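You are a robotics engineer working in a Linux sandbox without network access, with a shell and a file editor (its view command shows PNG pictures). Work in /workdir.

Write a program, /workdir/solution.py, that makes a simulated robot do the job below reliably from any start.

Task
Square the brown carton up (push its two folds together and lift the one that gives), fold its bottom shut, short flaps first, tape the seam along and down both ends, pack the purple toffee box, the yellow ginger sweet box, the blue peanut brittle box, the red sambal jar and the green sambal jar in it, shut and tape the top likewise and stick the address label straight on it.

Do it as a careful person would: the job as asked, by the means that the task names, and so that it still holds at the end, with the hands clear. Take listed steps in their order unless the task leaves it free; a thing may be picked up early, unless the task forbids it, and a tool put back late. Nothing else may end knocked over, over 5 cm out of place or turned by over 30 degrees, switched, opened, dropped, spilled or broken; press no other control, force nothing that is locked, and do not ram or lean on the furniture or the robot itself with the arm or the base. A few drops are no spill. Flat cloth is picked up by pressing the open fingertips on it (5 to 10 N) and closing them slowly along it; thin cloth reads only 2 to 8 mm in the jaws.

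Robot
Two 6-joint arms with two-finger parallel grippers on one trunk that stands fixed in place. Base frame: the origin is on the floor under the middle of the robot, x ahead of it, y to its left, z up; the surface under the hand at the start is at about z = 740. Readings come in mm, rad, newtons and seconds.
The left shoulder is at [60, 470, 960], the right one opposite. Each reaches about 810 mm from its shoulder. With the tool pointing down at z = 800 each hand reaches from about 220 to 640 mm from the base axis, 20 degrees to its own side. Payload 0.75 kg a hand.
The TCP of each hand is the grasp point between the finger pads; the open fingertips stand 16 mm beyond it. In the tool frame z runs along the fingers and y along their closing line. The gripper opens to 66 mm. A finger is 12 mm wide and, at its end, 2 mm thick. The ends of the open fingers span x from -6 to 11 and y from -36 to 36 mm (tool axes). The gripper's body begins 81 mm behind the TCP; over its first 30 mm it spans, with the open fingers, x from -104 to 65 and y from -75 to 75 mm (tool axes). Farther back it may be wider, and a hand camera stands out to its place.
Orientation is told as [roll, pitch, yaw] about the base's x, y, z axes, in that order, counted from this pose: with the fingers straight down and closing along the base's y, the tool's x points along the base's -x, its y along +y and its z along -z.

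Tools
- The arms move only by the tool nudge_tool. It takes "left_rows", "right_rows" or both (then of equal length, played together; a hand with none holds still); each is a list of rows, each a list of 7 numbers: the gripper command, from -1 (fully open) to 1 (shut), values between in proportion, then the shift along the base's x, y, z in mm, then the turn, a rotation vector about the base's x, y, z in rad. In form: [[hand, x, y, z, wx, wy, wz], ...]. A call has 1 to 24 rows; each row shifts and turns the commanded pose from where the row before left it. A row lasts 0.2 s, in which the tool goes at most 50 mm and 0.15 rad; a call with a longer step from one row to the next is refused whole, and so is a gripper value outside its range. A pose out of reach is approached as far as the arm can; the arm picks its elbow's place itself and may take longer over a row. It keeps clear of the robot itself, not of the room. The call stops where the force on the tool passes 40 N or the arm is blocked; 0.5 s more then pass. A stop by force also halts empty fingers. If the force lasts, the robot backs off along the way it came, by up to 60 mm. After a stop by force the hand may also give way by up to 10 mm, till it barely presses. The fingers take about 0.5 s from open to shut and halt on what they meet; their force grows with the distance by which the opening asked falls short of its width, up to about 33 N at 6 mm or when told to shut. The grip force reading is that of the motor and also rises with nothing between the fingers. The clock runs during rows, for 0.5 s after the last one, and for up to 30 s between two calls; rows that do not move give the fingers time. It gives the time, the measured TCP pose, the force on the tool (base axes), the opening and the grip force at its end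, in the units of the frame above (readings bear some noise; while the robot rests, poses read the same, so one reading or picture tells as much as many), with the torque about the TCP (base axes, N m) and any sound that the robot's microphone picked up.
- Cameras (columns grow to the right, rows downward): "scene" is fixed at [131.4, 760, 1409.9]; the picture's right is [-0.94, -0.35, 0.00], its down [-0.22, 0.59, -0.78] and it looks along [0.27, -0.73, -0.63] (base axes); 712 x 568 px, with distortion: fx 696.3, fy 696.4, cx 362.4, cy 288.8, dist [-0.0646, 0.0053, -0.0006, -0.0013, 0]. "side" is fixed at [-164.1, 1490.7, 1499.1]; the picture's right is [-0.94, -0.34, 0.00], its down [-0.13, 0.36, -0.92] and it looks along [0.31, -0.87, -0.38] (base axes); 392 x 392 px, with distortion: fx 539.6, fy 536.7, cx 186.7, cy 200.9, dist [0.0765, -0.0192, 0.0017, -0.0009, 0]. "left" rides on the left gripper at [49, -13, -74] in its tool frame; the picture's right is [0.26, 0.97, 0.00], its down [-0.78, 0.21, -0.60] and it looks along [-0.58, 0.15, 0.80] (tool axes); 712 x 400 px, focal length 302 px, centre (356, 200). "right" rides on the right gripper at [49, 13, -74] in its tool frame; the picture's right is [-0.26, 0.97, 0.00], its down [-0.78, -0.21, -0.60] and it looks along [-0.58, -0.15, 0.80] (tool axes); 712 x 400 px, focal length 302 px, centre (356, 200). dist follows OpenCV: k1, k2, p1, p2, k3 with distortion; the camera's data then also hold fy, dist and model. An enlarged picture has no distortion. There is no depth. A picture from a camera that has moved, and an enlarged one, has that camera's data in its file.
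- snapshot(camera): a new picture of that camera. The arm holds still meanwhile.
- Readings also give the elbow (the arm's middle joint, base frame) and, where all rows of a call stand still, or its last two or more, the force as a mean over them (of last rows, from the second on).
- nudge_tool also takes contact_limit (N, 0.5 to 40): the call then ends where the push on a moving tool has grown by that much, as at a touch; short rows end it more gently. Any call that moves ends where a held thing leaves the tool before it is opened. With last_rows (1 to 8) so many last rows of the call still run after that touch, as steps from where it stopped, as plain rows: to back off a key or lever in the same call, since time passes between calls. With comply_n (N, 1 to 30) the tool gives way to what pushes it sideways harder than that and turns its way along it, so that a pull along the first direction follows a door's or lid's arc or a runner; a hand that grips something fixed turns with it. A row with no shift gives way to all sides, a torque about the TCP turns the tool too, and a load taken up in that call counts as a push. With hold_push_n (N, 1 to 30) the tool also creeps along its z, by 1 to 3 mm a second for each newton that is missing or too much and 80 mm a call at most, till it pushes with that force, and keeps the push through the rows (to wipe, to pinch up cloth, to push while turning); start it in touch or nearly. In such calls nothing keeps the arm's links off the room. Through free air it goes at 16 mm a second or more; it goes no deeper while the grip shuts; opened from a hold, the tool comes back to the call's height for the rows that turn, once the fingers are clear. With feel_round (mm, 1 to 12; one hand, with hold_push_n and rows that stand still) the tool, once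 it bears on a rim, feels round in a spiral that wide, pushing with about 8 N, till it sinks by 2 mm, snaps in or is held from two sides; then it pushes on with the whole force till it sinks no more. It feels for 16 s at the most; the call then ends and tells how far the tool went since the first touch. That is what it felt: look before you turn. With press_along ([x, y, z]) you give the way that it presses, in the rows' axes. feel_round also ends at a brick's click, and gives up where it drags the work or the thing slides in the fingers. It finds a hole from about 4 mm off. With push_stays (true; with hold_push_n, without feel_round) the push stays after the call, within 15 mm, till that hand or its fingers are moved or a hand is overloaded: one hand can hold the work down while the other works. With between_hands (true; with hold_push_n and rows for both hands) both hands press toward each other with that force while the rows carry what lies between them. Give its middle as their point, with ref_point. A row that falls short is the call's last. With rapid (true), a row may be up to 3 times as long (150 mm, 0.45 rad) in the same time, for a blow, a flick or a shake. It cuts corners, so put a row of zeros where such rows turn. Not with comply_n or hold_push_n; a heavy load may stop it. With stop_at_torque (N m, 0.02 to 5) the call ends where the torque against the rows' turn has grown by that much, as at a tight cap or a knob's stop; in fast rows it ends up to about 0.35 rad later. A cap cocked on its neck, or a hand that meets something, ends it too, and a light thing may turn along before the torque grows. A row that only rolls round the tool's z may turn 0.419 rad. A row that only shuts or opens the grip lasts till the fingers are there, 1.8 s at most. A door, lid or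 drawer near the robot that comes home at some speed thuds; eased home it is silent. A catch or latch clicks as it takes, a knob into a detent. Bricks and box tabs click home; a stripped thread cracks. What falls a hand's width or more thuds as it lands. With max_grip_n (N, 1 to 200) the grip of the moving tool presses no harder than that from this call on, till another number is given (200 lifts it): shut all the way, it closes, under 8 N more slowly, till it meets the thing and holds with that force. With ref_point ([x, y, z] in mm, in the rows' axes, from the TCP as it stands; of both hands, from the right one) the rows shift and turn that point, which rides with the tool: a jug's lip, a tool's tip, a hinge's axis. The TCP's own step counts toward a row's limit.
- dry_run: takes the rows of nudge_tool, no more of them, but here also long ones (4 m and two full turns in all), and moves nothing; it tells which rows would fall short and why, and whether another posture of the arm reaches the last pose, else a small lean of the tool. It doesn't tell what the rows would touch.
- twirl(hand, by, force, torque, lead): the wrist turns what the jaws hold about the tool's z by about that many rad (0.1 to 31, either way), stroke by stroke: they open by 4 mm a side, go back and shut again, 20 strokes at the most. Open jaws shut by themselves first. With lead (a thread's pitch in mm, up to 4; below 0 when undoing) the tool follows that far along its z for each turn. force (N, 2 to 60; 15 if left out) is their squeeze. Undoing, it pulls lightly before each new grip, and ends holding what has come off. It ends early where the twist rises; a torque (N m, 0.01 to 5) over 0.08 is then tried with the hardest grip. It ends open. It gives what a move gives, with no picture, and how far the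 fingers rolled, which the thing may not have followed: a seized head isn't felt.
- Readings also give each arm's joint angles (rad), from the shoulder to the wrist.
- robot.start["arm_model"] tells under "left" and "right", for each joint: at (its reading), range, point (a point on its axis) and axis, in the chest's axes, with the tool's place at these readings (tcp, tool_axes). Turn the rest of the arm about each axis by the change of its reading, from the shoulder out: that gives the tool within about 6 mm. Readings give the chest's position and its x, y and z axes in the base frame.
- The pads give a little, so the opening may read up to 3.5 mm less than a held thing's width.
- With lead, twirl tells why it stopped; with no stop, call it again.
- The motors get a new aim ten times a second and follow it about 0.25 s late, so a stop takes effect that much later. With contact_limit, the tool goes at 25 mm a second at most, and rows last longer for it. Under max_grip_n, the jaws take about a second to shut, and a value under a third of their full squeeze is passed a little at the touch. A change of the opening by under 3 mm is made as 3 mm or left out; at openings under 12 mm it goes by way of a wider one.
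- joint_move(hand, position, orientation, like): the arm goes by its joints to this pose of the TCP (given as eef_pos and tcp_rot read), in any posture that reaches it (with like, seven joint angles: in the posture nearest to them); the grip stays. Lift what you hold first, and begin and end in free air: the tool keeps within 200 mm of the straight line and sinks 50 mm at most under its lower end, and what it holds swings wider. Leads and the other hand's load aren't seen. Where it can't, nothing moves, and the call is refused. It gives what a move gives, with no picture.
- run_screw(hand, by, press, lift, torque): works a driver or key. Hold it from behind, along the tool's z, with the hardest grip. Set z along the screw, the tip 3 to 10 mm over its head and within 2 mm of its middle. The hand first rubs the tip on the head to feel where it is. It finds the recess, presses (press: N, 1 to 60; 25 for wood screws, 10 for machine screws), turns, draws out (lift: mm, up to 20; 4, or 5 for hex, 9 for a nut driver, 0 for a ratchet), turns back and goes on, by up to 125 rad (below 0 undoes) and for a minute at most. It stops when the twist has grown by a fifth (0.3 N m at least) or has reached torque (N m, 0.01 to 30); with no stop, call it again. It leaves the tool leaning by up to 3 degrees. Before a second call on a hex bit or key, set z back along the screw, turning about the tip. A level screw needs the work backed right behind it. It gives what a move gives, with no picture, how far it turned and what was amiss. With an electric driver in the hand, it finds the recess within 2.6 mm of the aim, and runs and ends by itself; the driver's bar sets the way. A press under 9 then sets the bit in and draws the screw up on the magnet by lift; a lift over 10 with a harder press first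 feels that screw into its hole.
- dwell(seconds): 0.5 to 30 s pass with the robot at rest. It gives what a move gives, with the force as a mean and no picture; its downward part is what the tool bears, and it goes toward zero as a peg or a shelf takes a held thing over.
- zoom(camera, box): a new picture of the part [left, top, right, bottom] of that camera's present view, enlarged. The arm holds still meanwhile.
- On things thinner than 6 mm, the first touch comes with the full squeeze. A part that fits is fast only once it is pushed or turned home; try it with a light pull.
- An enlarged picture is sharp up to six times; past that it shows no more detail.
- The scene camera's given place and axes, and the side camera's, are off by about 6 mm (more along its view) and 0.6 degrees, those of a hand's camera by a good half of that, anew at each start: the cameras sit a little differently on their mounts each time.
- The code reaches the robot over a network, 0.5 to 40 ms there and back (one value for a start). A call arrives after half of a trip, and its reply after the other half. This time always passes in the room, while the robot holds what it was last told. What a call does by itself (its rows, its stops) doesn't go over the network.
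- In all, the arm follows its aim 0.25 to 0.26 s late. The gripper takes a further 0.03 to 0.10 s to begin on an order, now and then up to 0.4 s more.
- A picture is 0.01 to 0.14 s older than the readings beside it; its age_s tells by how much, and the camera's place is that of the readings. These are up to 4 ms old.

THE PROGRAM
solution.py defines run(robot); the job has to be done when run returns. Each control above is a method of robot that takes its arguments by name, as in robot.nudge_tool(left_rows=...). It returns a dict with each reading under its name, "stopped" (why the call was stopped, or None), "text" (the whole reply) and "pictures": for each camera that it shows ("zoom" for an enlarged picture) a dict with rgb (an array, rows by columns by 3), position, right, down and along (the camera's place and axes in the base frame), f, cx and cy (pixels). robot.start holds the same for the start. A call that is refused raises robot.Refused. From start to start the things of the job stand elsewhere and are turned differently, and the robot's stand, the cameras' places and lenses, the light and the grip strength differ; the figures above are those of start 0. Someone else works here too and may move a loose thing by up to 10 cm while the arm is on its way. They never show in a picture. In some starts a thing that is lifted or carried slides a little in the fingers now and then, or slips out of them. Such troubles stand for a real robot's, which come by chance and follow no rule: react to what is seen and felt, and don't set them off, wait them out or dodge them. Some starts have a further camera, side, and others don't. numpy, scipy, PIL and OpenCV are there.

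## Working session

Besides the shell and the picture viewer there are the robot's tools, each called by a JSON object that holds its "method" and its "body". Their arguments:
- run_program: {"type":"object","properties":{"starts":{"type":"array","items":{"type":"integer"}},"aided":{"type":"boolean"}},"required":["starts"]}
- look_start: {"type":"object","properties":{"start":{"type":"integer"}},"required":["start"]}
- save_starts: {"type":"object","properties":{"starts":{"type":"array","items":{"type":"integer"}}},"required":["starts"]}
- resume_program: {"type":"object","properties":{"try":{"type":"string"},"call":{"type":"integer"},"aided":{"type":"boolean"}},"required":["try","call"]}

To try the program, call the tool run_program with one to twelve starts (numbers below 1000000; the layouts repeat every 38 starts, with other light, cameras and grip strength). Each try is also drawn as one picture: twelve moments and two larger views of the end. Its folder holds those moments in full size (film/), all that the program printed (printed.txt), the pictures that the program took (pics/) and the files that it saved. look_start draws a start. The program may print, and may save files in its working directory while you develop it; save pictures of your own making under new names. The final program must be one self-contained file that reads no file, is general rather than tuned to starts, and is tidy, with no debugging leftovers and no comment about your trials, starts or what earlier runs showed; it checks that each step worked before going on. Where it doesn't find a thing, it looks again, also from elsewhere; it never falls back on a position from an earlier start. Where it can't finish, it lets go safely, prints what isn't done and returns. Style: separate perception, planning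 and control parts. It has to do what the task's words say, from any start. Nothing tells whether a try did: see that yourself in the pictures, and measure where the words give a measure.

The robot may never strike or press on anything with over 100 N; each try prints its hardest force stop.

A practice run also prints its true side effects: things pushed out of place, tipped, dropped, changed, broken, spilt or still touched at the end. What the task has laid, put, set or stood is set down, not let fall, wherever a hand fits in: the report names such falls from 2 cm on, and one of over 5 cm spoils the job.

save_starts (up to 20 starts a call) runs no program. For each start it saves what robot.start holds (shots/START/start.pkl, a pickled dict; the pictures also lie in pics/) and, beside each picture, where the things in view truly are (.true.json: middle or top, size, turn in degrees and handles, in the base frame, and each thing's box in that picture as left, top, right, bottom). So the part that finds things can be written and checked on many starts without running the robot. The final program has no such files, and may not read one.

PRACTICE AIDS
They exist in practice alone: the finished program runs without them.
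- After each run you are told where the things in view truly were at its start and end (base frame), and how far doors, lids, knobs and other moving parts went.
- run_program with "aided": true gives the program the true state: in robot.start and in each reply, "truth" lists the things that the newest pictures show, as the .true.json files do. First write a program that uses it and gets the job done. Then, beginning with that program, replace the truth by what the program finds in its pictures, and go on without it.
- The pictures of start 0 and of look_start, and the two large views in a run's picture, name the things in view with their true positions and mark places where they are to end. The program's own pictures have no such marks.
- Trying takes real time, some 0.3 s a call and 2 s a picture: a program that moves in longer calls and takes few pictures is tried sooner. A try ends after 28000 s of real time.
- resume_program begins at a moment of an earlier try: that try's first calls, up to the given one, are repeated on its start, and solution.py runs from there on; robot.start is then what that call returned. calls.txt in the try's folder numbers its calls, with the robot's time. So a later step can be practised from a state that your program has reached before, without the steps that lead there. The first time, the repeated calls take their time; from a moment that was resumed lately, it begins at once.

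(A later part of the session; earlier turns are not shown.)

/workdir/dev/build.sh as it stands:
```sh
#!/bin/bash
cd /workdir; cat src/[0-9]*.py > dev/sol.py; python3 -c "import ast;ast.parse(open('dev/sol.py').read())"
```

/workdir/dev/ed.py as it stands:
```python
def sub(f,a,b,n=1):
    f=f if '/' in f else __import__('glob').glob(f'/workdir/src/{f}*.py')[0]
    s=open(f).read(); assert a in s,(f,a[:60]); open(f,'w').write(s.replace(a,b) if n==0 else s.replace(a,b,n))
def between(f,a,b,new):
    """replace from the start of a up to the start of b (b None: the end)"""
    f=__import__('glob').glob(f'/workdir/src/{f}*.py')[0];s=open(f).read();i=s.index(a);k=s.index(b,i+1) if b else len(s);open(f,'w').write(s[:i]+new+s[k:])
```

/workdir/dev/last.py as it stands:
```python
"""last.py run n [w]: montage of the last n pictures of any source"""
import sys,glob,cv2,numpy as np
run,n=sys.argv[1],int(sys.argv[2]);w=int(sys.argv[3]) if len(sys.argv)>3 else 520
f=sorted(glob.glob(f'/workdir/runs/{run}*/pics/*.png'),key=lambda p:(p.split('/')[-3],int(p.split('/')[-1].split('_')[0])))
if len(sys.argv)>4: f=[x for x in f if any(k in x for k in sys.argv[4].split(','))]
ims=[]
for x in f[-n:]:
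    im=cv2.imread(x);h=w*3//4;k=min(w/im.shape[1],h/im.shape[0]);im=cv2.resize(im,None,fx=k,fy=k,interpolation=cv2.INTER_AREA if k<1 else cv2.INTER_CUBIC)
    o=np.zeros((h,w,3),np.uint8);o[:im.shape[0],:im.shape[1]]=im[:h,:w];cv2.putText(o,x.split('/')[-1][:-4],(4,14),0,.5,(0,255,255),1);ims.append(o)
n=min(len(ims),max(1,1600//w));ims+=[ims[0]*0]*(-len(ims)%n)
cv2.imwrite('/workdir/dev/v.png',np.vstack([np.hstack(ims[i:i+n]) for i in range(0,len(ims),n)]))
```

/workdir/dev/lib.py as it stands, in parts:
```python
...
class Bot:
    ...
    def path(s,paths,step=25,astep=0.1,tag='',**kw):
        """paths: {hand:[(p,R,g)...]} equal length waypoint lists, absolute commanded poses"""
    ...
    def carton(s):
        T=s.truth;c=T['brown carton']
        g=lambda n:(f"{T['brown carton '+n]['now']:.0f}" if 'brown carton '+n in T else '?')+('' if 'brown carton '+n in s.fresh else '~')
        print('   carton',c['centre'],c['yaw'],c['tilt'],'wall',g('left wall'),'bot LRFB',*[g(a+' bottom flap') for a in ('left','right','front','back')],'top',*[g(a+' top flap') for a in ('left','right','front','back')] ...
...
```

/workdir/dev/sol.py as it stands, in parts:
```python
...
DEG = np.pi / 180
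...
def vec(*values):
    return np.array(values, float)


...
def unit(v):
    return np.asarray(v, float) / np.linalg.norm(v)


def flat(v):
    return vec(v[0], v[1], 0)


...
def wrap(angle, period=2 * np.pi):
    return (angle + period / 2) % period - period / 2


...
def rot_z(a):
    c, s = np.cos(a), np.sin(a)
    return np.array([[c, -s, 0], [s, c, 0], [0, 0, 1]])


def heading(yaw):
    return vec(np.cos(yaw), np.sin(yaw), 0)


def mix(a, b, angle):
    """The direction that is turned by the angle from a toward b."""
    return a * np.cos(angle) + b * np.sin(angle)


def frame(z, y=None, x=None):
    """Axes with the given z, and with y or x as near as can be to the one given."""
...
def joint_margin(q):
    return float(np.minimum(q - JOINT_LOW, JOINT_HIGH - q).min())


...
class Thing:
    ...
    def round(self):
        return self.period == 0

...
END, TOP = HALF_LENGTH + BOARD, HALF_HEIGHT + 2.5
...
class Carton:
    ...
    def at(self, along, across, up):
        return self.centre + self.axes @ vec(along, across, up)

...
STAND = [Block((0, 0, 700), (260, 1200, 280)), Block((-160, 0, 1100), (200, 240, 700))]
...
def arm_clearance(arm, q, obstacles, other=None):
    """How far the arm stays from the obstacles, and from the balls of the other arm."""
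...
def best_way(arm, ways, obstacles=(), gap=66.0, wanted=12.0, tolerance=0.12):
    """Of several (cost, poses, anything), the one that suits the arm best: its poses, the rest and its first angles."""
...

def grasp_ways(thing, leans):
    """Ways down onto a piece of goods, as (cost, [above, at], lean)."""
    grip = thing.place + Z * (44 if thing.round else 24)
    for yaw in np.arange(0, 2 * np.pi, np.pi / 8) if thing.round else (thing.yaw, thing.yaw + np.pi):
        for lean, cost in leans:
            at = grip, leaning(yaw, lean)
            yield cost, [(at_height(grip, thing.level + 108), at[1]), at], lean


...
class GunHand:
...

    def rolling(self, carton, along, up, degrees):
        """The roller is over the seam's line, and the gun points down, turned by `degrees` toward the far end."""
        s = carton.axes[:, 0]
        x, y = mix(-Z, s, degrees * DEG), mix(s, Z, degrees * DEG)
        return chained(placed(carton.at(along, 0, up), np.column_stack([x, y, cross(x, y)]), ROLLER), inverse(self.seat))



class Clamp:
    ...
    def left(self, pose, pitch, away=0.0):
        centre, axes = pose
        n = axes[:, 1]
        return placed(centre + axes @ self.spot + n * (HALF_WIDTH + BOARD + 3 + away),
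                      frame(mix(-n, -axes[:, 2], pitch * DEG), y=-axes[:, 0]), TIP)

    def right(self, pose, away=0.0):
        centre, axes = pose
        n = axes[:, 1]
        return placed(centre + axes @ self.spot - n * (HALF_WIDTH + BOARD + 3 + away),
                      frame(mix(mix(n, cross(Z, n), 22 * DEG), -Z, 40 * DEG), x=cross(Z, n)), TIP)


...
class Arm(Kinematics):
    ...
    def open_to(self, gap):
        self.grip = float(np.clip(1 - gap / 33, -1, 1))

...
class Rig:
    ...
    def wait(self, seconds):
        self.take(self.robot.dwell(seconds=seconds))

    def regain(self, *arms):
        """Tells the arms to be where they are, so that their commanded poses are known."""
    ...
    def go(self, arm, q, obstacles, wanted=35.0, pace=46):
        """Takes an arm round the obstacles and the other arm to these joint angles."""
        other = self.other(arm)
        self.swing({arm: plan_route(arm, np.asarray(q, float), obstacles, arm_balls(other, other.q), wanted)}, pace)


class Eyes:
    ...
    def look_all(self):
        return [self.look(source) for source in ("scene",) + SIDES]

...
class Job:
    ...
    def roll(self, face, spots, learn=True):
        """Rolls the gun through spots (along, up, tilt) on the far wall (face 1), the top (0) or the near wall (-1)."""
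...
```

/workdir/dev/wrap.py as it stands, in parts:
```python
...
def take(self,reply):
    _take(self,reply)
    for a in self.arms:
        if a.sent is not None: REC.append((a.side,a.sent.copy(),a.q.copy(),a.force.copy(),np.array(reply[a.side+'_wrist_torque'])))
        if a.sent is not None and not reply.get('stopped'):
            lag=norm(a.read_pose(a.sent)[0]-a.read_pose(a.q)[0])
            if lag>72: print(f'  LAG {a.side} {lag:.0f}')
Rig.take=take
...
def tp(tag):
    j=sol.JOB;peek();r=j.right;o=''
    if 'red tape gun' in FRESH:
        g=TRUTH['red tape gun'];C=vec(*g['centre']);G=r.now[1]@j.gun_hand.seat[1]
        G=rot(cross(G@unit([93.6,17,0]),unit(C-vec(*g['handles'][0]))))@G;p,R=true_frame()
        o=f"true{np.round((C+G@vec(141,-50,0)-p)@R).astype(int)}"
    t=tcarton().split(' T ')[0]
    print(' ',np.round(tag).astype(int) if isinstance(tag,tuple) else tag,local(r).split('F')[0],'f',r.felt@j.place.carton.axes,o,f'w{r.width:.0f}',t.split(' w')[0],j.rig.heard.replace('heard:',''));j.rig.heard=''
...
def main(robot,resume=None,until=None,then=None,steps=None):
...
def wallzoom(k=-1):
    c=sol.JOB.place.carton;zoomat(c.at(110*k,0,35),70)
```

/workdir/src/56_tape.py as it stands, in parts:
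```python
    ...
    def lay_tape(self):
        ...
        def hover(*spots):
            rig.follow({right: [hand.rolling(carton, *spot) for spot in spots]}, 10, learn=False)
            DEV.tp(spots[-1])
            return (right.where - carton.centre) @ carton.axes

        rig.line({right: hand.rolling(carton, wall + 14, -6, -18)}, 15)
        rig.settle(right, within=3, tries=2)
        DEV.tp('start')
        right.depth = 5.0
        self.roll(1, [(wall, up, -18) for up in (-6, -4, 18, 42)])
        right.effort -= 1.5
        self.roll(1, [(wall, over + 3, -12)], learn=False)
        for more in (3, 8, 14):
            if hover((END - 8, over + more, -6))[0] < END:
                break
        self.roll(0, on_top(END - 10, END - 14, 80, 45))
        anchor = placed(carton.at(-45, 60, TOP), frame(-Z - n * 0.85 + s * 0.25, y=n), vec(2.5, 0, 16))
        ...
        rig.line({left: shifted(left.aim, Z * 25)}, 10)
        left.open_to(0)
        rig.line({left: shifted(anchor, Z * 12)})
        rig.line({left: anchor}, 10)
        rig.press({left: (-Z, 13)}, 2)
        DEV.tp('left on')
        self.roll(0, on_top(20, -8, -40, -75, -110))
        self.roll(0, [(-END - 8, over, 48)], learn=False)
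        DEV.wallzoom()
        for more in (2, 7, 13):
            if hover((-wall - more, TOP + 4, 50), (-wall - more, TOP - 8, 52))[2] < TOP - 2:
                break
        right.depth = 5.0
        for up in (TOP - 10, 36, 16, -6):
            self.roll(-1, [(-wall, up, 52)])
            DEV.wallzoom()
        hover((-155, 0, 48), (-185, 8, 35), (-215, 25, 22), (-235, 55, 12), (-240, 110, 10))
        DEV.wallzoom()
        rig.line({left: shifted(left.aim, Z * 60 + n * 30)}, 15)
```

```bash
cd /workdir; cat runs/097*/log.txt | cut -c1-130; python3 dev/last.py 097 6 400 zoom
```

```text
   gun 21.8 [-1.9 -1.6 -0.7]
== take_gun call 268 sim 362 real 23 T[334, -143, 876] -38/90 w88,88~ B 91 90 90 90 T -0 0~ 0~ -1~
   seat 47.9 [0.  2.1] 51650.0 0.96
   seam -1.0 0.23 0.4
   roller [7.1 0.3] 1919.4 0.99
   M[397 -77 876] yaw-38 cor90 up[90 90 90 90] lo[0 0 0 0] sh0.00 | T[334, -143, 876] -38/90 w88,88~ B 91 90 90 90 T -0 0~ 0~ -1~
  bring R[171  10  84]m[ 0 -1 -3] f [-1.  -0.8 -0.4] true[177  11  84] w22 T[334, -143, 876] -38/90 
== bring_gun call 274 sim 371 real 47 T[334, -143, 876] -38/90 w88,88~ B 91 90 90 90 T -0 0~ 0~ -1~
  start R[151   1  -8]m[-2 -1  2] f [ 0.7 -0.   1. ] true[157   2  -8] w22 T[334, -143, 876] -38/90 
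  [136  -6 -18] R[133   0  -8]m[3 0 2] f [4.7 1.  1. ] true[140   1 -10] w22 T[334, -143, 876] -38/90 
  [136  -4 -18] R[132  -1  -4]m[4 1 0] f [ 1.1 -1.2 -0.1] true[141   2  -6] w22 T[334, -143, 876] -38/90 
  [136  18 -18] R[132  -1  14]m[4 1 4] f [ 2.3 -0.4 -0.7] true[140  -1  12] w22 T[334, -143, 876] -38/90 
  [136  42 -18] R[131  -1  39]m[4 1 3] f [ 3.3 -0.2 -0.7] true[142   1  36] w22 T[333, -143, 876] -38/90 
  [136  68 -12] R[123   2  69]m[12 -2 -1] f [ 0.2  0.2 -0.2] true[134   3  68] w22 T[333, -143, 876] -38/90 
  [116  68  -6] R[114   1  68]m[ 2 -1  0] f [1.1 0.7 1.8] true[123   3  67] w22 T[333, -143, 876] -38/90 
  [114  65  -4] R[119  -3  64]m[-5  3  1] f [1.3 1.1 5.5] true[125  -3  65] w22 T[333, -143, 876] -38/90  rip
  [110  65  -4] R[118  -3  64]m[-8  3  1] f [2.6 1.2 6.2] true[125  -3  64] w22 T[333, -143, 876] -38/90 
  [80 65  2] R[77  0 65]m[3 0 0] f [0.7 1.6 5.8] true[83  0 66] w22 T[333, -143, 876] -38/90  rip
  [45 65  8] R[42 -1 65]m[3 1 0] f [0.8 2.1 5.6] true[48  0 65] w22 T[333, -143, 876] -38/90  rip
  left on R[42 -1 65]m[3 1 0] f [0.  1.8 5.7] true[48 -5 65] w22 T[335, -141, 876] -38/90 
  [20 65 13] R[16  1 65]m[ 5 -1  1] f [0.5 1.6 4.3] true[23 -2 66] w22 T[335, -140, 876] -38/90  rip
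  [-8 65 20] R[-11   0  64]m[3 0 1] f [ 0.8 -0.2  5.6] true[-2 -4 66] w22 T[335, -140, 876] -38/90  rip, rip
  [-40  65  27] R[-43  -1  64]m[3 1 1] f [1.3 0.  3.4] true[-35  -5  66] w22 T[335, -140, 876] -38/90  rip
  [-75  65  35] R[-76  -1  63]m[1 1 2] f [ 0.9 -0.4  5.2] true[-70  -3  65] w22 T[335, -140, 876] -38/90  rip, rip
  [-110   65   44] R[-112   -2   63]m[2 2 2] f [ 1.9 -0.5  4. ] true[-106   -5   65] w22 T[335, -140, 876] -38/90  rip, rip
  [-132   65   48] R[-141   -6   47]m[ 9  6 18] f [ 0.8 -0.7 -0.9] true[-137  -10   49] w22 T[335, -140, 876] -38/90 
  [-138   45   52] R[-140    0   49]m[ 2  0 -4] f [-1.3  0.7  1.6] true[-135   -3   52] w22 T[335, -140, 876] -38/90 
  [-136   43   52] R[-135   -1   44]m[ 0  1 -1] f [-4.3  0.4  1.8] true[-133   -4   43] w22 T[335, -140, 876] -38/90 
  [-136   36   52] R[-135    1   43]m[-1 -1 -7] f [ 0.4 -0.5 -0.7] true[-134   -2   41] w22 T[335, -140, 876] -38/90 
  [-136   16   52] R[-135    1   21]m[-1 -1 -5] f [-2.8  0.8  1. ] true[-133   -3   20] w22 T[335, -140, 876] -38/90 
  [-136   -6   52] R[-133   -1   -5]m[-3  1 -1] f [-4.1  0.3  1.3] true[-132   -5   -6] w22 T[335, -140, 876] -38/90 
  [336]  heard: snap
  [-240  110   10] R[-246   -1  110]m[6 1 0] f [ 0.2  0.2 -1.1] true[-246   -6  113] w22 T[335, -140, 876] -38/90  snap
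== lay_tape call 341 sim 426 real 184 T[335, -137, 876] -38/90 w88,88~ B 91 90 90 90 T -0~ 0~ 0~ 1
```

View /workdir/dev/v.png

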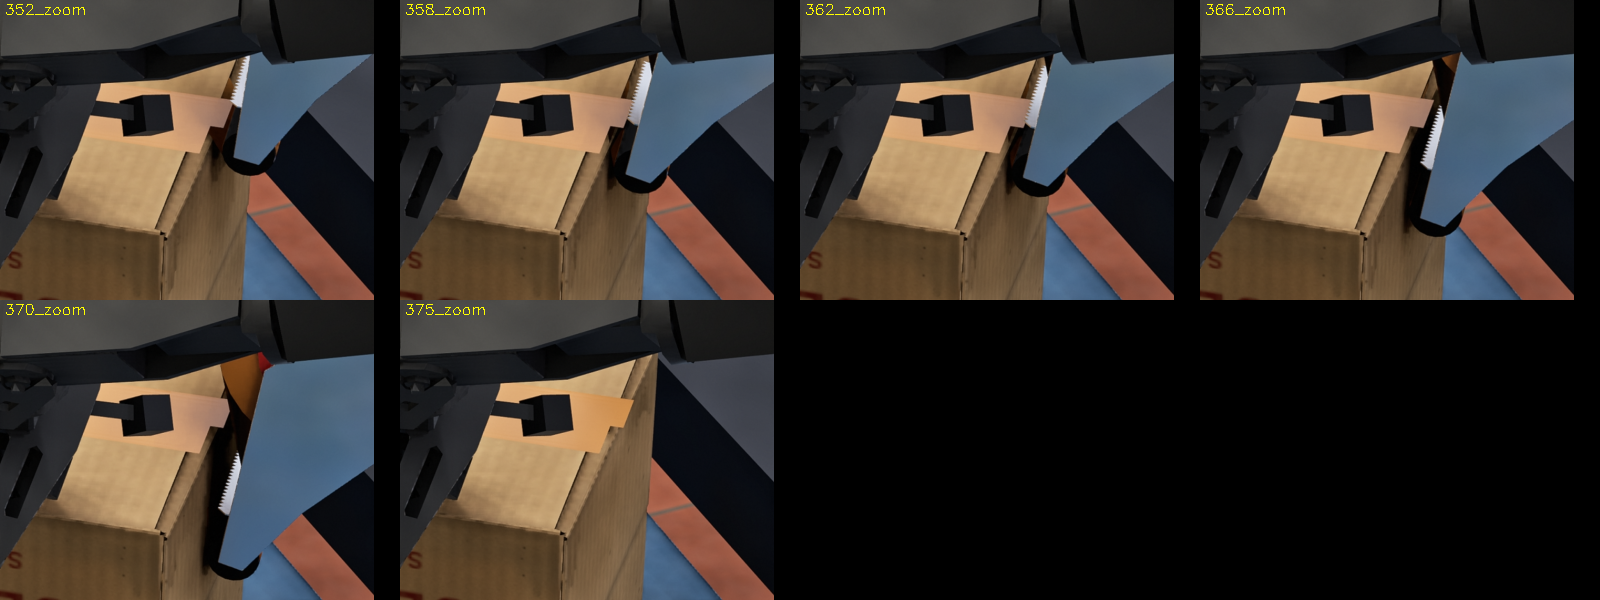

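```bash
cd /workdir; sed -n 333,338p runs/097_start28/calls.txt; cat > solution.py <<'F'
import sys,os;sys.path.insert(0,'/workdir/dev')
from wrap import *
def then(j):
    j.rig.regain(j.right);c=j.place.carton;j.right.depth=2.;w=END+12
    for spot in ((-w,-6,45),(-w,10,45),(-w,10,38),(-w,10,52),(-w,10,58),(-w,25,58),(-w,25,64),(-w,40,64)):
        j.roll(-1,[spot]);wallzoom();print(joint_margin(j.right.q),j.right.q/DEG,arm_clearance(j.right,j.right.q,STAND))
def run(robot):
    s=os.getcwd().split('_')[-1]
    main(robot,resume=f'097_{s}:lay_tape',steps=[],then=then)
F
```

```text
333 417.1 s snapshot
334 417.1 s snapshot
335 417.2 s zoom
336 422.6 s nudge_tool
337 423.4 s nudge_tool
338 423.4 s snapshot
```

{"method": "resume_program", "body": {"try": "097_start28", "call": 335, "aided": true}}

```text
start 28: the program ran to its end; ended at 431 s after 33 calls; force stops 0; side effects: paket back bottom is still touched; paket gun is still touched; picture: runs/098_start28/film.png
truly, at the start (base frame, mm): brown carton middle [413.0, -22.0, 742.0], turned -115.0 degrees; purple toffee box middle [336.0, 275.0, 756.0], turned 43.0 degrees; brown carton inside top [373.0, -3.0, 828.0], turned -115.0 degrees; yellow ginger sweet box middle [448.0, 199.0, 755.0], turned 101.0 degrees; blue peanut brittle box middle [550.0, 191.0, 757.0], turned 31.0 degrees; red sambal jar middle [248.0, 124.0, 770.0], turned 65.0 degrees; green sambal jar middle [537.0, 334.0, 770.0], turned -101.0 degrees; address label middle [673.0, -350.0, 815.0], turned -116.0 degrees; brown carton back wall middle [343.0, -176.0, 752.0], turned to 178.0 degrees (shut 90.0, open 0.0); brown carton back bottom flap middle [257.0, -137.0, 752.0], turned to 0.0 degrees (shut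 90.0, open 0.0); brown carton left bottom flap middle [346.0, 47.0, 749.0], turned to 0.0 degrees (shut 90.0, open 0.0); brown carton back top flap middle [428.0, -215.0, 752.0], turned to 0.0 degrees (shut 90.0, open 0.0); brown carton front bottom flap middle [328.0, 17.0, 742.0], turned to 0.0 degrees (shut 90.0, open 0.0); brown carton left wall middle [428.0, 10.0, 749.0], turned to 2.0 degrees (shut 90.0, open 0.0); brown carton front top flap middle [498.0, -61.0, 742.0], turned to 0.0 degrees (shut 90.0, open 0.0); brown carton left top flap middle [510.0, -27.0, 749.0], turned to 0.0 degrees (shut 90.0, open 0.0)
truly, at the end (base frame, mm): brown carton middle [336.0, -140.0, 876.0], turned -38.0 degrees; purple toffee box middle [273.0, 358.0, 756.0], turned 90.0 degrees; brown carton inside top [389.0, -72.0, 921.0], turned -38.0 degrees; yellow ginger sweet box middle [425.0, 401.0, 755.0], turned -180.0 degrees; blue peanut brittle box middle [530.0, 475.0, 757.0], turned 90.0 degrees; red sambal jar middle [290.0, 478.0, 770.0], turned 65.0 degrees; green sambal jar middle [537.0, 334.0, 770.0], turned -101.0 degrees; address label middle [673.0, -350.0, 815.0], turned -116.0 degrees; brown carton back bottom flap middle [421.0, -42.0, 927.0], turned to 90.3 degrees (shut 90.0, open 0.0); red tape gun middle [202.0, 63.0, 1018.0], turned -34.0 degrees; brown carton left bottom flap middle [329.0, -27.0, 922.0], turned to 91.2 degrees (shut 90.0, open 0.0); brown carton back wall middle [448.0, -8.0, 876.0], turned to 92.1 degrees (shut 90.0, open 0.0); brown carton front bottom flap middle [362.0, -107.0, 927.0], turned to 90.2 degrees (shut 90.0, open 0.0); brown carton left wall middle [296.0, 1.0, 876.0], turned to 87.9 degrees (shut 90.0, open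 0.0); brown carton right bottom flap middle [454.0, -122.0, 923.0], turned to 90.0 degrees (shut 90.0, open 0.0); brown carton back top flap middle [448.0, -8.0, 783.0], turned to 0.6 degrees (shut 90.0, open 0.0)
truly, parts that move: brown carton back wall turns from 90 (shut) to 0 (open) degrees: 178 at the start, 92.1 to 178 on the way, 92.1 at the end; brown carton back bottom flap turns from 90 (shut) to 0 (open) degrees: 0 at the start, 0 to 90.3 on the way, 90.3 at the end; brown carton left bottom flap turns from 90 (shut) to 0 (open) degrees: 0 at the start, 0 to 91.2 on the way, 91.2 at the end; brown carton back top flap turns from 90 (shut) to 0 (open) degrees: 0 at the start, -1.1 to 0.6 on the way, 0.6 at the end; brown carton front bottom flap turns from 90 (shut) to 0 (open) degrees: 0 at the start, 0 to 90.3 on the way, 90.2 at the end; brown carton left wall turns from 90 (shut) to 0 (open) degrees: 2 at the start, 2 to 87.9 on the way, 87.9 at the end; brown carton front top flap turns from 90 (shut) to 0 (open) degrees: 0 at the start, 0 to 0 on the way, 0 at the end; brown carton left top flap turns from 90 (shut) to 0 (open) degrees: 0 at the start, 0 to 0 on the way, -0 at the end
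```

```bash
cd /workdir; cat runs/098*/log.txt | cut -c1-130; python3 dev/last.py 098 8 400 zoom
```

```text
  LAG left 87
  [343]  heard: snap
  LAG left 87
  [-136   -6   45] R[-132    1   -7]m[-3 -1  1] f [-5.  -0.9  2.8] true[-132   -2   -7] w22 T[335, -140, 876] -38/90  snap
0.6249999999999999 [ 92.5  31.2  70.6 -60.4  76.2  33.9] 58.94588368045879
  LAG left 87
  [-136   10   45] R[-133    1   10]m[-3 -1  0] f [-1.7 -0.5 -1.6] true[-134   -3    8] w22 T[335, -140, 876] -38/90 
0.6459999999999999 [ 92.3  30.   68.9 -59.4  77.3  32.1] 60.377462499983665
  LAG left 87
  [-136   10   38] R[-136    3   13]m[ 0 -3 -3] f [-3.7  0.5  2.2] true[-135   -1   12] w22 T[335, -140, 876] -38/90 
0.7409999999999999 [ 89.5  24.6  72.8 -54.9  72.2  32.9] 81.1756645037978
  LAG left 87
  [-136   10   52] R[-129    1   14]m[-7 -1 -4] f [-0.3  0.1 -1. ] true[-133   -2   10] w22 T[335, -140, 876] -38/90 
0.5489999999999999 [ 94.3  35.6  63.7 -63.6  82.5  30.2] 43.44749279982665
  LAG left 87
  [-136   10   58] R[-130    0   12]m[-6  0 -2] f [-2.5  1.  -1.5] true[-133   -1    7] w22 T[336, -140, 876] -38/90 
0.4929999999999999 [ 96.2  38.8  62.9 -67.1  84.4  29.7] 25.80214632939618
  LAG left 88
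  [-136   25   58] R[-129    2   27]m[-6 -2 -2] f [-2.8  0.8 -1.1] true[-133    0   22] w22 T[336, -140, 876] -38/90 
0.4879999999999999 [ 96.2  39.1  60.2 -67.3  85.7  27.1] 25.49872886629589
  LAG left 88
  [-136   25   64] R[-131    1   26]m[-5 -1 -1] f [-2.2  0.7 -2.2] true[-133    0   20] w22 T[336, -140, 876] -38/90  rip
0.4069999999999999 [ 97.8  43.7  57.2 -70.8  88.6  25.4] 9.144307547750032
  LAG left 88
  [-136   40   64] R[-131    1   36]m[-5 -1  4] f [-4.5  0.  -1.2] true[-134    0   28] w22 T[336, -140, 876] -38/90 
0.4059999999999999 [ 97.9  43.8  55.7 -71.   89.3  23.4] 7.8793763098020975
== then 374
```

View /workdir/dev/v.png

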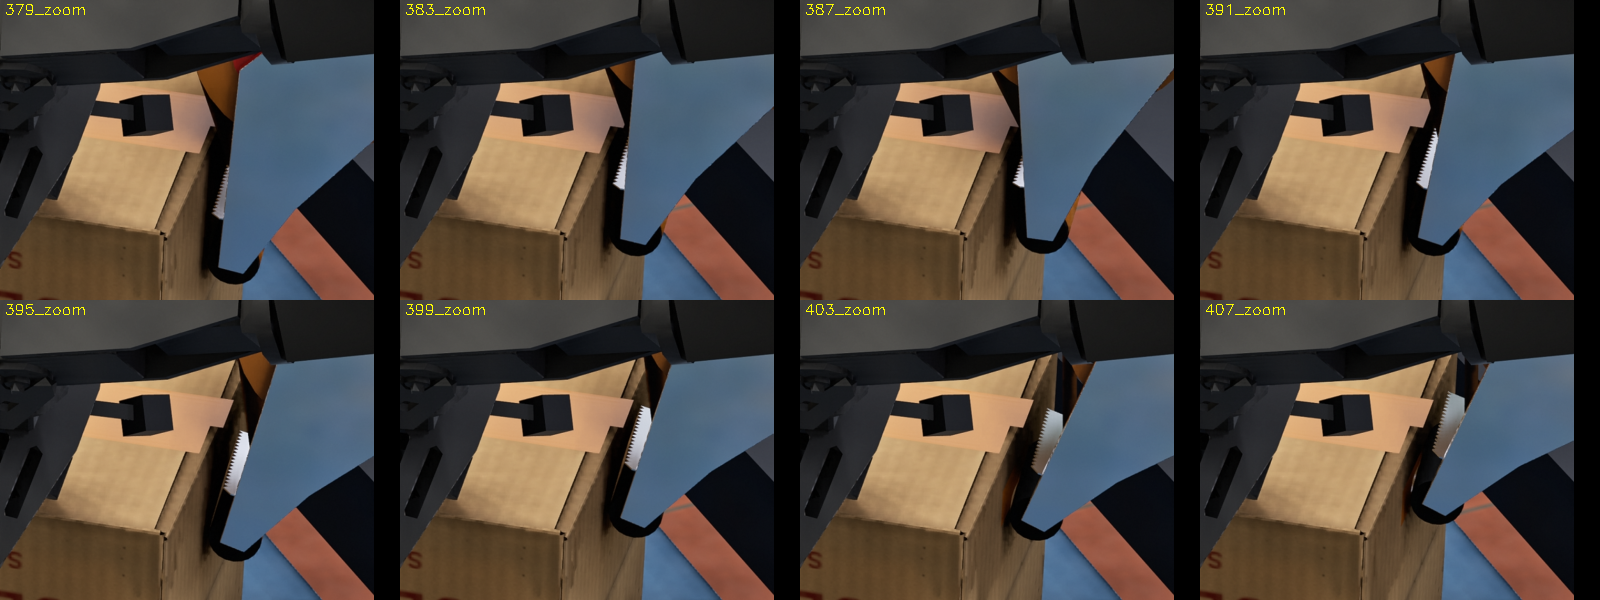

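```bash
cd /workdir; python3 - <<'E'
import sys;sys.path.insert(0,'dev')
from ed import *
sub('32','def rolling(self, carton, along, up, degrees):','def rolling(self, carton, along, up, degrees, aside=0.0, skew=0.0):')
sub('32','''        s = carton.axes[:, 0]
        x, y =''','''        s = heading(carton.yaw + skew * DEG)
        x, y =''')
sub('32','carton.at(along, 0, up), np.column','carton.at(along, aside, up), np.column')
sub('dev/wrap.py','''np.round((C+G@vec(141,-50,0)-p)@R).astype(int)}"''','''np.round((C+G@vec(141,-50,0)-p)@R).astype(int)} ax{np.round(G[:,2]@R/DEG).astype(int)[[0,2]]} t{np.arctan2(G[:,0]@R[:,0],-G[2,0])/DEG:.0f}"''')
sub('dev/wrap.py','if lag>72:','if lag>72 and not getattr(a,"idle",0):')
E
bash dev/build.sh;cat > solution.py <<'F'
import sys,os;sys.path.insert(0,'/workdir/dev')
from wrap import *
def then(j):
    j.left.idle=1;j.rig.regain(j.right);c=j.place.carton;j.right.depth=2.;w=END+12
    for spot in ((-w,-6,52,0,0),(-w,-6,52,12,0),(-w,8,52,12,0),(-w,8,52,-10,0),(-w,20,52,-10,0),(-w,20,52,-10,-7),(-w,20,52,10,-7),(-w,32,52,10,-7),(-w,32,52,10,7),(-w,32,52,-10,7),(-w,44,52,-10,7),(-w-40,44,52,0,0)):
        if spot[0]<-150: j.right.depth=0
        j.roll(-1,[spot]);wallzoom()
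def run(robot):
    s=os.getcwd().split('_')[-1]
    main(robot,resume=f'097_{s}:lay_tape',steps=[],then=then)
F
```

```text
(no output)
```

{"method": "resume_program", "body": {"try": "097_start28", "call": 335, "aided": true}}

```text
start 28: the program ran to its end; ended at 438 s after 49 calls; force stops 0; side effects: paket back bottom is still touched; paket gun is still touched; picture: runs/099_start28/film.png
truly, at the start (base frame, mm): brown carton middle [413.0, -22.0, 742.0], turned -115.0 degrees; purple toffee box middle [336.0, 275.0, 756.0], turned 43.0 degrees; brown carton inside top [373.0, -3.0, 828.0], turned -115.0 degrees; yellow ginger sweet box middle [448.0, 199.0, 755.0], turned 101.0 degrees; blue peanut brittle box middle [550.0, 191.0, 757.0], turned 31.0 degrees; red sambal jar middle [248.0, 124.0, 770.0], turned 65.0 degrees; green sambal jar middle [537.0, 334.0, 770.0], turned -101.0 degrees; address label middle [673.0, -350.0, 815.0], turned -116.0 degrees; brown carton back wall middle [343.0, -176.0, 752.0], turned to 178.0 degrees (shut 90.0, open 0.0); brown carton back bottom flap middle [257.0, -137.0, 752.0], turned to 0.0 degrees (shut 90.0, open 0.0); brown carton left bottom flap middle [346.0, 47.0, 749.0], turned to 0.0 degrees (shut 90.0, open 0.0); brown carton back top flap middle [428.0, -215.0, 752.0], turned to 0.0 degrees (shut 90.0, open 0.0); brown carton front bottom flap middle [328.0, 17.0, 742.0], turned to 0.0 degrees (shut 90.0, open 0.0); brown carton left wall middle [428.0, 10.0, 749.0], turned to 2.0 degrees (shut 90.0, open 0.0); brown carton front top flap middle [498.0, -61.0, 742.0], turned to 0.0 degrees (shut 90.0, open 0.0); brown carton left top flap middle [510.0, -27.0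, 749.0], turned to 0.0 degrees (shut 90.0, open 0.0)
truly, at the end (base frame, mm): purple toffee box middle [273.0, 358.0, 756.0], turned 90.0 degrees; brown carton inside top [391.0, -73.0, 921.0], turned -37.0 degrees; yellow ginger sweet box middle [425.0, 401.0, 755.0], turned -180.0 degrees; blue peanut brittle box middle [530.0, 475.0, 757.0], turned 90.0 degrees; red sambal jar middle [290.0, 478.0, 770.0], turned 65.0 degrees; green sambal jar middle [537.0, 334.0, 770.0], turned -101.0 degrees; address label middle [673.0, -350.0, 815.0], turned -116.0 degrees; brown carton back bottom flap middle [423.0, -42.0, 927.0], turned to 90.3 degrees (shut 90.0, open 0.0); red tape gun middle [197.0, 69.0, 1049.0], turned -34.0 degrees; brown carton left bottom flap middle [330.0, -28.0, 922.0], turned to 91.2 degrees (shut 90.0, open 0.0); brown carton back wall middle [449.0, -7.0, 876.0], turned to 92.1 degrees (shut 90.0, open 0.0); brown carton front bottom flap middle [365.0, -107.0, 927.0], turned to 90.2 degrees (shut 90.0, open 0.0); brown carton left wall middle [297.0, 0.0, 876.0], turned to 87.9 degrees (shut 90.0, open 0.0); brown carton back top flap middle [449.0, -7.0, 783.0], turned to 0.2 degrees (shut 90.0, open 0.0); brown carton left top flap middle [297.0, 0.0, 787.0], turned to -0.0 degrees (shut 90.0, open 0.0); brown carton right wall middle [491.0, -148.0, 876.0], turned to 87.9 degrees (shut 90.0, open 0.0)
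truly, parts that move: brown carton back wall turns from 90 (shut) to 0 (open) degrees: 178 at the start, 92.1 to 178 on the way, 92.1 at the end; brown carton back bottom flap turns from 90 (shut) to 0 (open) degrees: 0 at the start, 0 to 90.3 on the way, 90.3 at the end; brown carton left bottom flap turns from 90 (shut) to 0 (open) degrees: 0 at the start, 0 to 91.2 on the way, 91.2 at the end; brown carton back top flap turns from 90 (shut) to 0 (open) degrees: 0 at the start, 0 to 0.6 on the way, 0.2 at the end; brown carton front bottom flap turns from 90 (shut) to 0 (open) degrees: 0 at the start, 0 to 90.3 on the way, 90.2 at the end; brown carton left wall turns from 90 (shut) to 0 (open) degrees: 2 at the start, 2 to 87.9 on the way, 87.9 at the end; brown carton front top flap turns from 90 (shut) to 0 (open) degrees: 0 at the start, 0 to 0 on the way, 0 at the end; brown carton left top flap turns from 90 (shut) to 0 (open) degrees: 0 at the start, 0 to 0 on the way, -0 at the end
```

```bash
cd /workdir; cat runs/099*/log.txt | cut -c1-150; python3 dev/last.py 099 12 400 zoom
```

```text
  [-136   -6   52    0    0] R[-131    1   -7]m[-4 -1  1] f [-5.6 -0.3  2.1] true[-131   -6  -11] ax[ 2 -1] t49 w22 T[335, -137, 876] -38/90 
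  [-136   -6   52   12    0] R[-131   12   -2]m[-4  0 -4] f [-0.3  0.1 -1. ] true[-131    5   -4] ax[ 2 -1] t49 w22 T[335, -137, 876] -38/90 
  [-136    8   52   12    0] R[-132   13   10]m[-4 -1 -2] f [-2.   0.6 -0.9] true[-130    9    8] ax[ 3 -1] t49 w22 T[335, -137, 876] -38/90 
  [-136    8   52  -10    0] R[-129   -8    7]m[-6 -2  1] f [-4.2  0.9  0.6] true[-132  -12    2] ax[ 3 -1] t48 w22 T[335, -137, 876] -38/90 
  [-136   20   52  -10    0] R[-130  -11   17]m[-6  1  3] f [-3.9  0.3 -0.3] true[-130  -14   13] ax[ 3 -1] t49 w22 T[335, -137, 876] -38/90 
  [-136   20   52  -10   -7] R[-128   -7   26]m[-7 -3 -6] f [-0.4  0.5 -0.7] true[-131  -10   20] ax[-4 -2] t47 w22 T[335, -137, 876] -38/90 
  [-136   20   52   10   -7] R[-127   10   24]m[-9  0 -4] f [-1.7 -0.1 -0.2] true[-130    7   18] ax[-4 -2] t48 w22 T[335, -137, 876] -38/90 
  [-136   32   52   10   -7] R[-128   11   36]m[-8 -1 -4] f [-1.5  0.3 -1.7] true[-129    9   31] ax[-4 -2] t48 w22 T[335, -137, 876] -38/90 
  [-136   32   52   10    7] R[-125   12   30]m[-11  -2   2] f [-5.1  2.9  0.8] true[-130    6   21] ax[10 -1] t46 w23 T[335, -137, 876] -38/90  rip, 
  [-136   32   52  -10    7] R[-124   -7   29]m[-11  -3   3] f [-3.6  2.2  0.5] true[-131  -13   20] ax[10 -2] t45 w23 T[335, -137, 876] -38/90 
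  [-136   44   52  -10    7] R[-125  -10   41]m[-11   0   2] f [-3.   0.2 -1.3] true[-131  -17   32] ax[10 -1] t45 w23 T[335, -137, 876] -38/90 
  [-176   44   52    0    0] R[-162    2   48]m[-14  -3  -4] f [ 1.3  0.4 -0.9] true[-169    0   39] ax[ 2 -2] t46 w23 T[335, -137, 876] -38/90 
== then 390
```

View /workdir/dev/v.png

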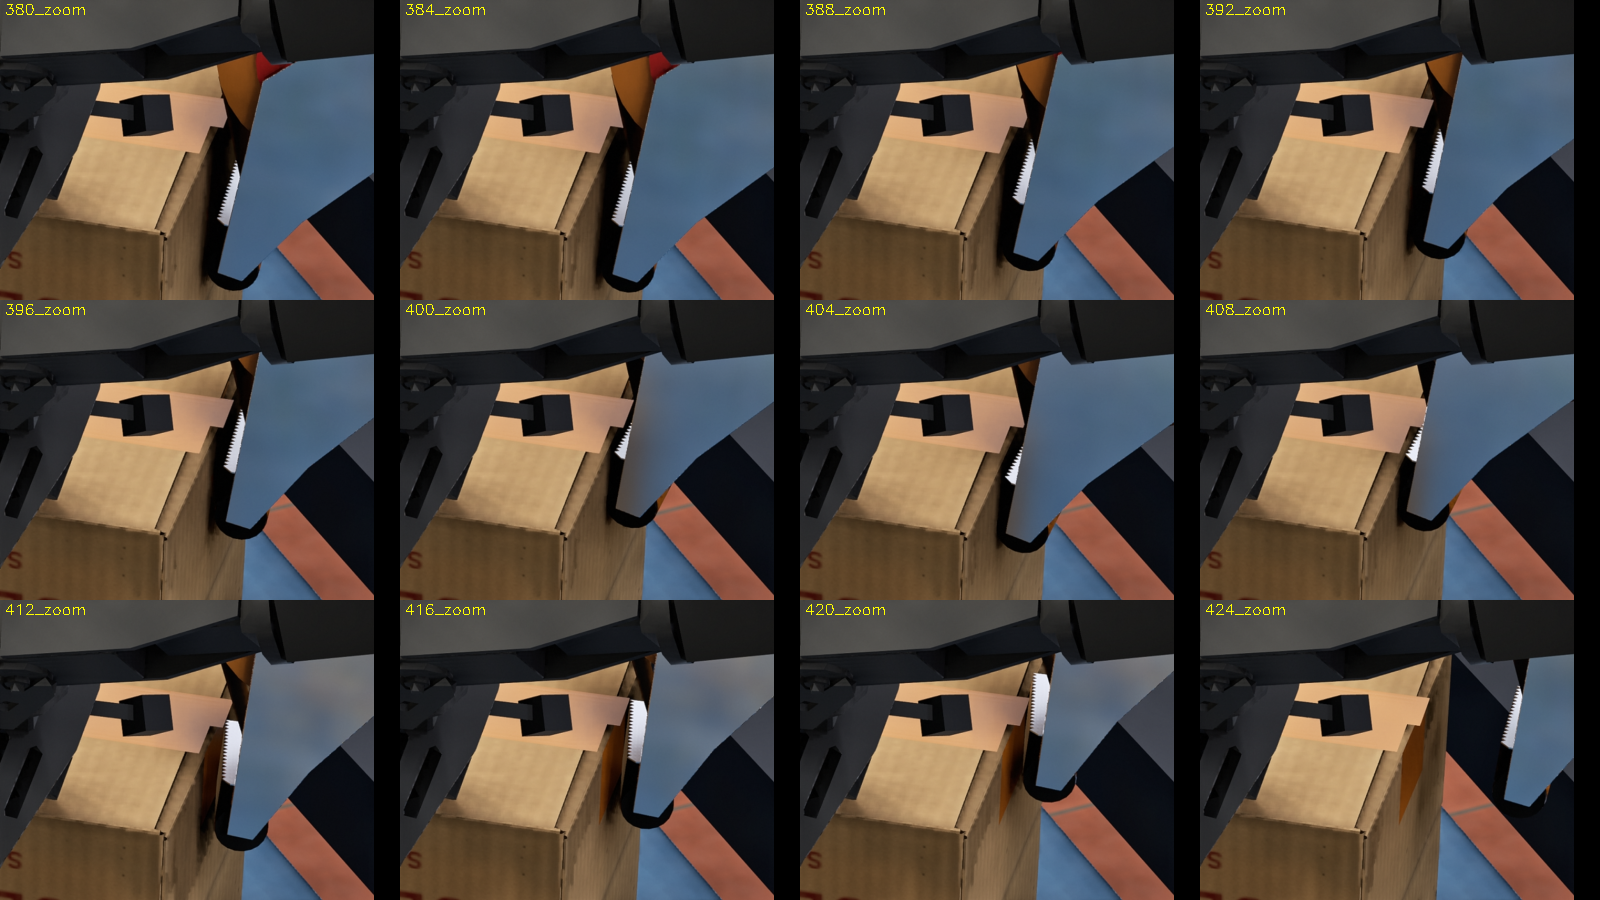

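```bash
cd /workdir; python3 - <<'E'
import sys;sys.path.insert(0,'dev')
from ed import *
sub('32','def rolling(self, carton, along, up, degrees, aside=0.0, skew=0.0):','def rolling(self, carton, along, up, degrees):')
sub('32','''the gun points down, turned by `degrees` toward the far end."""
        s = heading(carton.yaw + skew * DEG)''','''the gun points down, turned by `degrees` toward the far end.

        At the walls it is also turned a little about the vertical, which keeps its side plate off them.
        """
        s = heading(carton.yaw + np.interp(along, (-130, -80, 80, 130), (7, 0, 0, -6)) * DEG)''')
sub('32','carton.at(along, aside, up), np.column','carton.at(along, 0, up), np.column')
sub('56','right.depth = 5.0','right.depth = 2.0',0)
sub('56','''        for up in (TOP - 10, 36, 16, -6):
            self.roll(-1, [(-wall, up, 52)])
            DEV.wallzoom()
''','''        self.roll(-1, [(-wall, up, 54) for up in (TOP - 10, 36, 16, -6)])
''')
sub('56','        DEV.wallzoom()\n','',0)
sub('30','def grasp_ways(','''def end_viewing_ways(arm, carton, end):
    """Poses from which the arm's camera sees an end wall of the shut carton and half of its top."""
    outward, wall = unit(flat(carton.centre - arm.shoulder)), carton.axes[:, 0] * end
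    for lean, turn, away in itertools.product((0, 15, 30), (0, 20, -20), (50, 35)):
        axes = frame(mix(-Z, outward, lean * DEG), x=rot_z(turn * DEG) @ wall)
        yield lean / 40 + abs(turn) / 50 + (50 - away) / 40, [(carton.at(end * (END + away), 0, TOP + 45), axes)], None


def grasp_ways(''')
open('src/56_tape.py','a').write('''    def see_tape(self):
        rig, carton, obstacles = self.rig, self.place.carton, self.place.obstacles()
        for arm, end in ((self.left, -1), (self.right, 1)):
            arm.open_to(66)
            rig.go(arm, best_way(arm, end_viewing_ways(arm, carton, end), obstacles, wanted=25)[2], obstacles, 20)
        rig.wait(0.5)
        views = self.eyes.look_all()

''')
E
bash dev/build.sh;cat > solution.py <<'F'
import sys,os;sys.path.insert(0,'/workdir/dev')
from wrap import *
def run(robot):
    main(robot,resume=f'097_start28:bring_gun',steps=['lay_tape','put_gun_back','see_tape'])
F
```

```text
(no output)
```

{"method": "resume_program", "body": {"try": "097_start28", "call": 274, "aided": true}}

```text
start 28: the program ran to its end; ended at 478 s after 84 calls; force stops 0; side effects: none; picture: runs/100_start28/film.png
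truly, at the start (base frame, mm): brown carton middle [413.0, -22.0, 742.0], turned -115.0 degrees; purple toffee box middle [336.0, 275.0, 756.0], turned 43.0 degrees; brown carton inside top [373.0, -3.0, 828.0], turned -115.0 degrees; yellow ginger sweet box middle [448.0, 199.0, 755.0], turned 101.0 degrees; blue peanut brittle box middle [550.0, 191.0, 757.0], turned 31.0 degrees; red sambal jar middle [248.0, 124.0, 770.0], turned 65.0 degrees; green sambal jar middle [537.0, 334.0, 770.0], turned -101.0 degrees; address label middle [673.0, -350.0, 815.0], turned -116.0 degrees; brown carton back wall middle [343.0, -176.0, 752.0], turned to 178.0 degrees (shut 90.0, open 0.0); brown carton back bottom flap middle [257.0, -137.0, 752.0], turned to 0.0 degrees (shut 90.0, open 0.0); brown carton left bottom flap middle [346.0, 47.0, 749.0], turned to 0.0 degrees (shut 90.0, open 0.0); brown carton back top flap middle [428.0, -215.0, 752.0], turned to 0.0 degrees (shut 90.0, open 0.0); brown carton front bottom flap middle [328.0, 17.0, 742.0], turned to 0.0 degrees (shut 90.0, open 0.0); brown carton left wall middle [428.0, 10.0, 749.0], turned to 2.0 degrees (shut 90.0, open 0.0); brown carton front top flap middle [498.0, -61.0, 742.0], turned to 0.0 degrees (shut 90.0, open 0.0); brown carton left top flap middle [510.0, -27.0, 749.0], turned to 0.0 degrees (shut 90.0, open 0.0)
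truly, at the end (base frame, mm): brown carton middle [327.0, -91.0, 876.0], turned -36.0 degrees; purple toffee box middle [273.0, 358.0, 756.0], turned 90.0 degrees; brown carton inside top [378.0, -21.0, 921.0], turned -36.0 degrees; yellow ginger sweet box middle [425.0, 401.0, 755.0], turned -180.0 degrees; blue peanut brittle box middle [530.0, 475.0, 757.0], turned 90.0 degrees; red sambal jar middle [290.0, 478.0, 770.0], turned 65.0 degrees; green sambal jar middle [537.0, 334.0, 770.0], turned -101.0 degrees; address label middle [673.0, -350.0, 815.0], turned -116.0 degrees; brown carton left bottom flap middle [315.0, 24.0, 922.0], turned to 91.1 degrees (shut 90.0, open 0.0); brown carton left wall middle [281.0, 50.0, 876.0], turned to 88.8 degrees (shut 90.0, open 0.0); brown carton front bottom flap middle [347.0, -63.0, 953.0], turned to 52.7 degrees (shut 90.0, open 0.0); brown carton right wall middle [478.0, -93.0, 876.0], turned to 88.8 degrees (shut 90.0, open 0.0); brown carton back bottom flap middle [412.0, 19.0, 953.0], turned to 53.4 degrees (shut 90.0, open 0.0); brown carton right bottom flap middle [444.0, -67.0, 924.0], turned to 88.4 degrees (shut 90.0, open 0.0); brown carton back wall middle [432.0, 47.0, 876.0], turned to 91.2 degrees (shut 90.0, open 0.0); brown carton left top flap middle [281.0, 50.0, 787.0], turned to -0.0 degrees (shut 90.0, open 0.0)
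truly, parts that move: brown carton back wall turns from 90 (shut) to 0 (open) degrees: 178 at the start, 91.2 to 178 on the way, 91.2 at the end; brown carton back bottom flap turns from 90 (shut) to 0 (open) degrees: 0 at the start, 0 to 90.3 on the way, 53.4 at the end; brown carton left bottom flap turns from 90 (shut) to 0 (open) degrees: 0 at the start, 0 to 93.2 on the way, 91.1 at the end; brown carton back top flap turns from 90 (shut) to 0 (open) degrees: 0 at the start, -0.9 to 2.6 on the way, 2.6 at the end; brown carton front bottom flap turns from 90 (shut) to 0 (open) degrees: 0 at the start, 0 to 89.8 on the way, 52.7 at the end; brown carton left wall turns from 90 (shut) to 0 (open) degrees: 2 at the start, 2 to 88.8 on the way, 88.8 at the end; brown carton front top flap turns from 90 (shut) to 0 (open) degrees: 0 at the start, 0 to 0 on the way, 0 at the end; brown carton left top flap turns from 90 (shut) to 0 (open) degrees: 0 at the start, 0 to 0 on the way, -0 at the end
```

```bash
cd /workdir; cat runs/100*/log.txt | cut -c1-130; python3 dev/last.py 100 3 530
```

```text
  [275]  right hand out of reach, approached as far as the arm can: row 2 (row 2: joint 4 at its end (1 is at the shoulder); short
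  LAG right 318
  start R[150   0  -5]m[-1  0 -1] f [0.7 0.9 2.1]  w0 T[335, -143, 876] -38/90 
  [136  -6 -18] R[119   4  -8]m[17 -4  2] f [2.3 2.5 2.9]  w0 T[335, -143, 876] -38/90 
  [136  -4 -18] R[103   4  -2]m[33 -4 -2] f [2.5 2.6 3.7]  w0 T[335, -143, 876] -38/90 
  [136  18 -18] R[84  1 18]m[51 -1  0] f [1.8 1.6 3. ]  w0 T[335, -143, 876] -38/90 
  [136  42 -18] R[80  2 45]m[55 -2 -3] f [1.  0.6 2.1]  w0 T[335, -143, 876] -38/90 
  [136  68 -12] R[92  1 69]m[44 -1 -1] f [1.1 0.5 2.2]  w0 T[335, -143, 876] -38/90 
  [116  68  -6] R[132  -2  72]m[-16   2  -4] f [0.4 0.  2.9]  w0 T[335, -143, 876] -38/90 
  [116  73  -6] R[132  -1  76]m[-16   1  -3] f [ 0.7 -0.1  3.4]  w0 T[335, -143, 876] -38/90 
  [116  79  -6] R[133   0  81]m[-17   0  -2] f [ 0.5 -0.2  2.9]  w0 T[335, -143, 876] -38/90 
  [114  65  -4] R[132  -8  54]m[-18   8  11] f [1.5 1.6 5.6]  w0 T[335, -143, 876] -38/90 
  [110  65  -4] R[120  -3  44]m[-10   3  21] f [1.6 1.9 4.7]  w0 T[335, -143, 876] -38/90 
  [80 65  2] R[82 -3 32]m[-2  3 33] f [1.7 2.1 4.5]  w0 T[335, -143, 876] -38/90 
  [45 65  8] R[45 -3 20]m[ 0  4 45] f [0.8 1.8 4.6]  w0 T[335, -143, 876] -38/90 
  left on R[45 -4 20]m[ 0  4 45] f [0.9 1.5 4. ]  w0 T[365, -97, 876] -53/90 
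  [20 65 13] R[18 -4 13]m[ 2  4 52] f [0.2 1.6 5.5]  w0 T[365, -97, 876] -53/90 
  [-8 65 20] R[-10  -1  19]m[ 2  1 46] f [ 0.6 -0.4  3.4]  w0 T[365, -97, 876] -53/90 
  [-40  65  27] R[-44  -1  19]m[ 5  1 46] f [ 0.2 -0.5  3.9]  w0 T[365, -97, 876] -53/90 
  [-75  65  35] R[-81  -2  20]m[ 6  2 45] f [0.8 0.8 2. ]  w0 T[365, -97, 876] -53/90 
  [-110   65   44] R[-115   -2   17]m[ 5  2 48] f [0.  0.4 3. ]  w0 T[365, -97, 876] -53/90 
  [-132   65   48] R[-136   -3   19]m[ 4  3 46] f [0.5 1.2 2. ]  w0 T[365, -97, 876] -53/90 
  [-138   45   52] R[-130    8   68]m[ -8  -8 -23] f [-0.9  1.   3.5]  w0 T[365, -97, 876] -53/90 
  [-143   45   52] R[-138    8   69]m[ -5  -8 -24] f [-1.2  1.5  3.9]  w0 T[365, -97, 876] -53/90 
  [-149   45   52] R[-141    8   70]m[ -7  -8 -25] f [-1.4  1.6  3.8]  w0 T[365, -97, 876] -53/90 
  [-136   43   54] R[-118   10   68]m[-18 -10 -25] f [-2.1  1.5  4.2]  w0 T[365, -97, 876] -53/90 
  [-136   36   54] R[-100    2   46]m[-36  -2 -10] f [-1.8  1.2  3.9]  w0 T[365, -97, 876] -53/90 
  [-136   16   54] R[-81   1  22]m[-55  -1  -6] f [-2.6  0.4  4.8]  w0 T[365, -97, 876] -53/90 
  [-136   -6   54] R[-82  -2  -4]m[-54   2  -2] f [-0.8  1.4  3.6]  w0 T[365, -97, 876] -53/90 
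  [-240  110   10] R[-259   -1  114]m[19  1 -4] f [ 0.6 -0.9  3.4]  w0 T[365, -97, 876] -53/90 
== lay_tape call 343 sim 444 real 148 T[371, -90, 876] -54/90 w88,88 B 91 90 53 53 T -0 0~ 0~ 3~
== put_gun_back call 351 sim 465 real 176 T[371, -90, 876] -54/90 w88,88~ B 91 90 53 53 T -0 0~ 0~ 3~
== see_tape call 358 sim 478 real 195 T[327, -91, 876] -36/90 w89,89 B 91 88 53 53 T -0 0~ 0~ 3~
```

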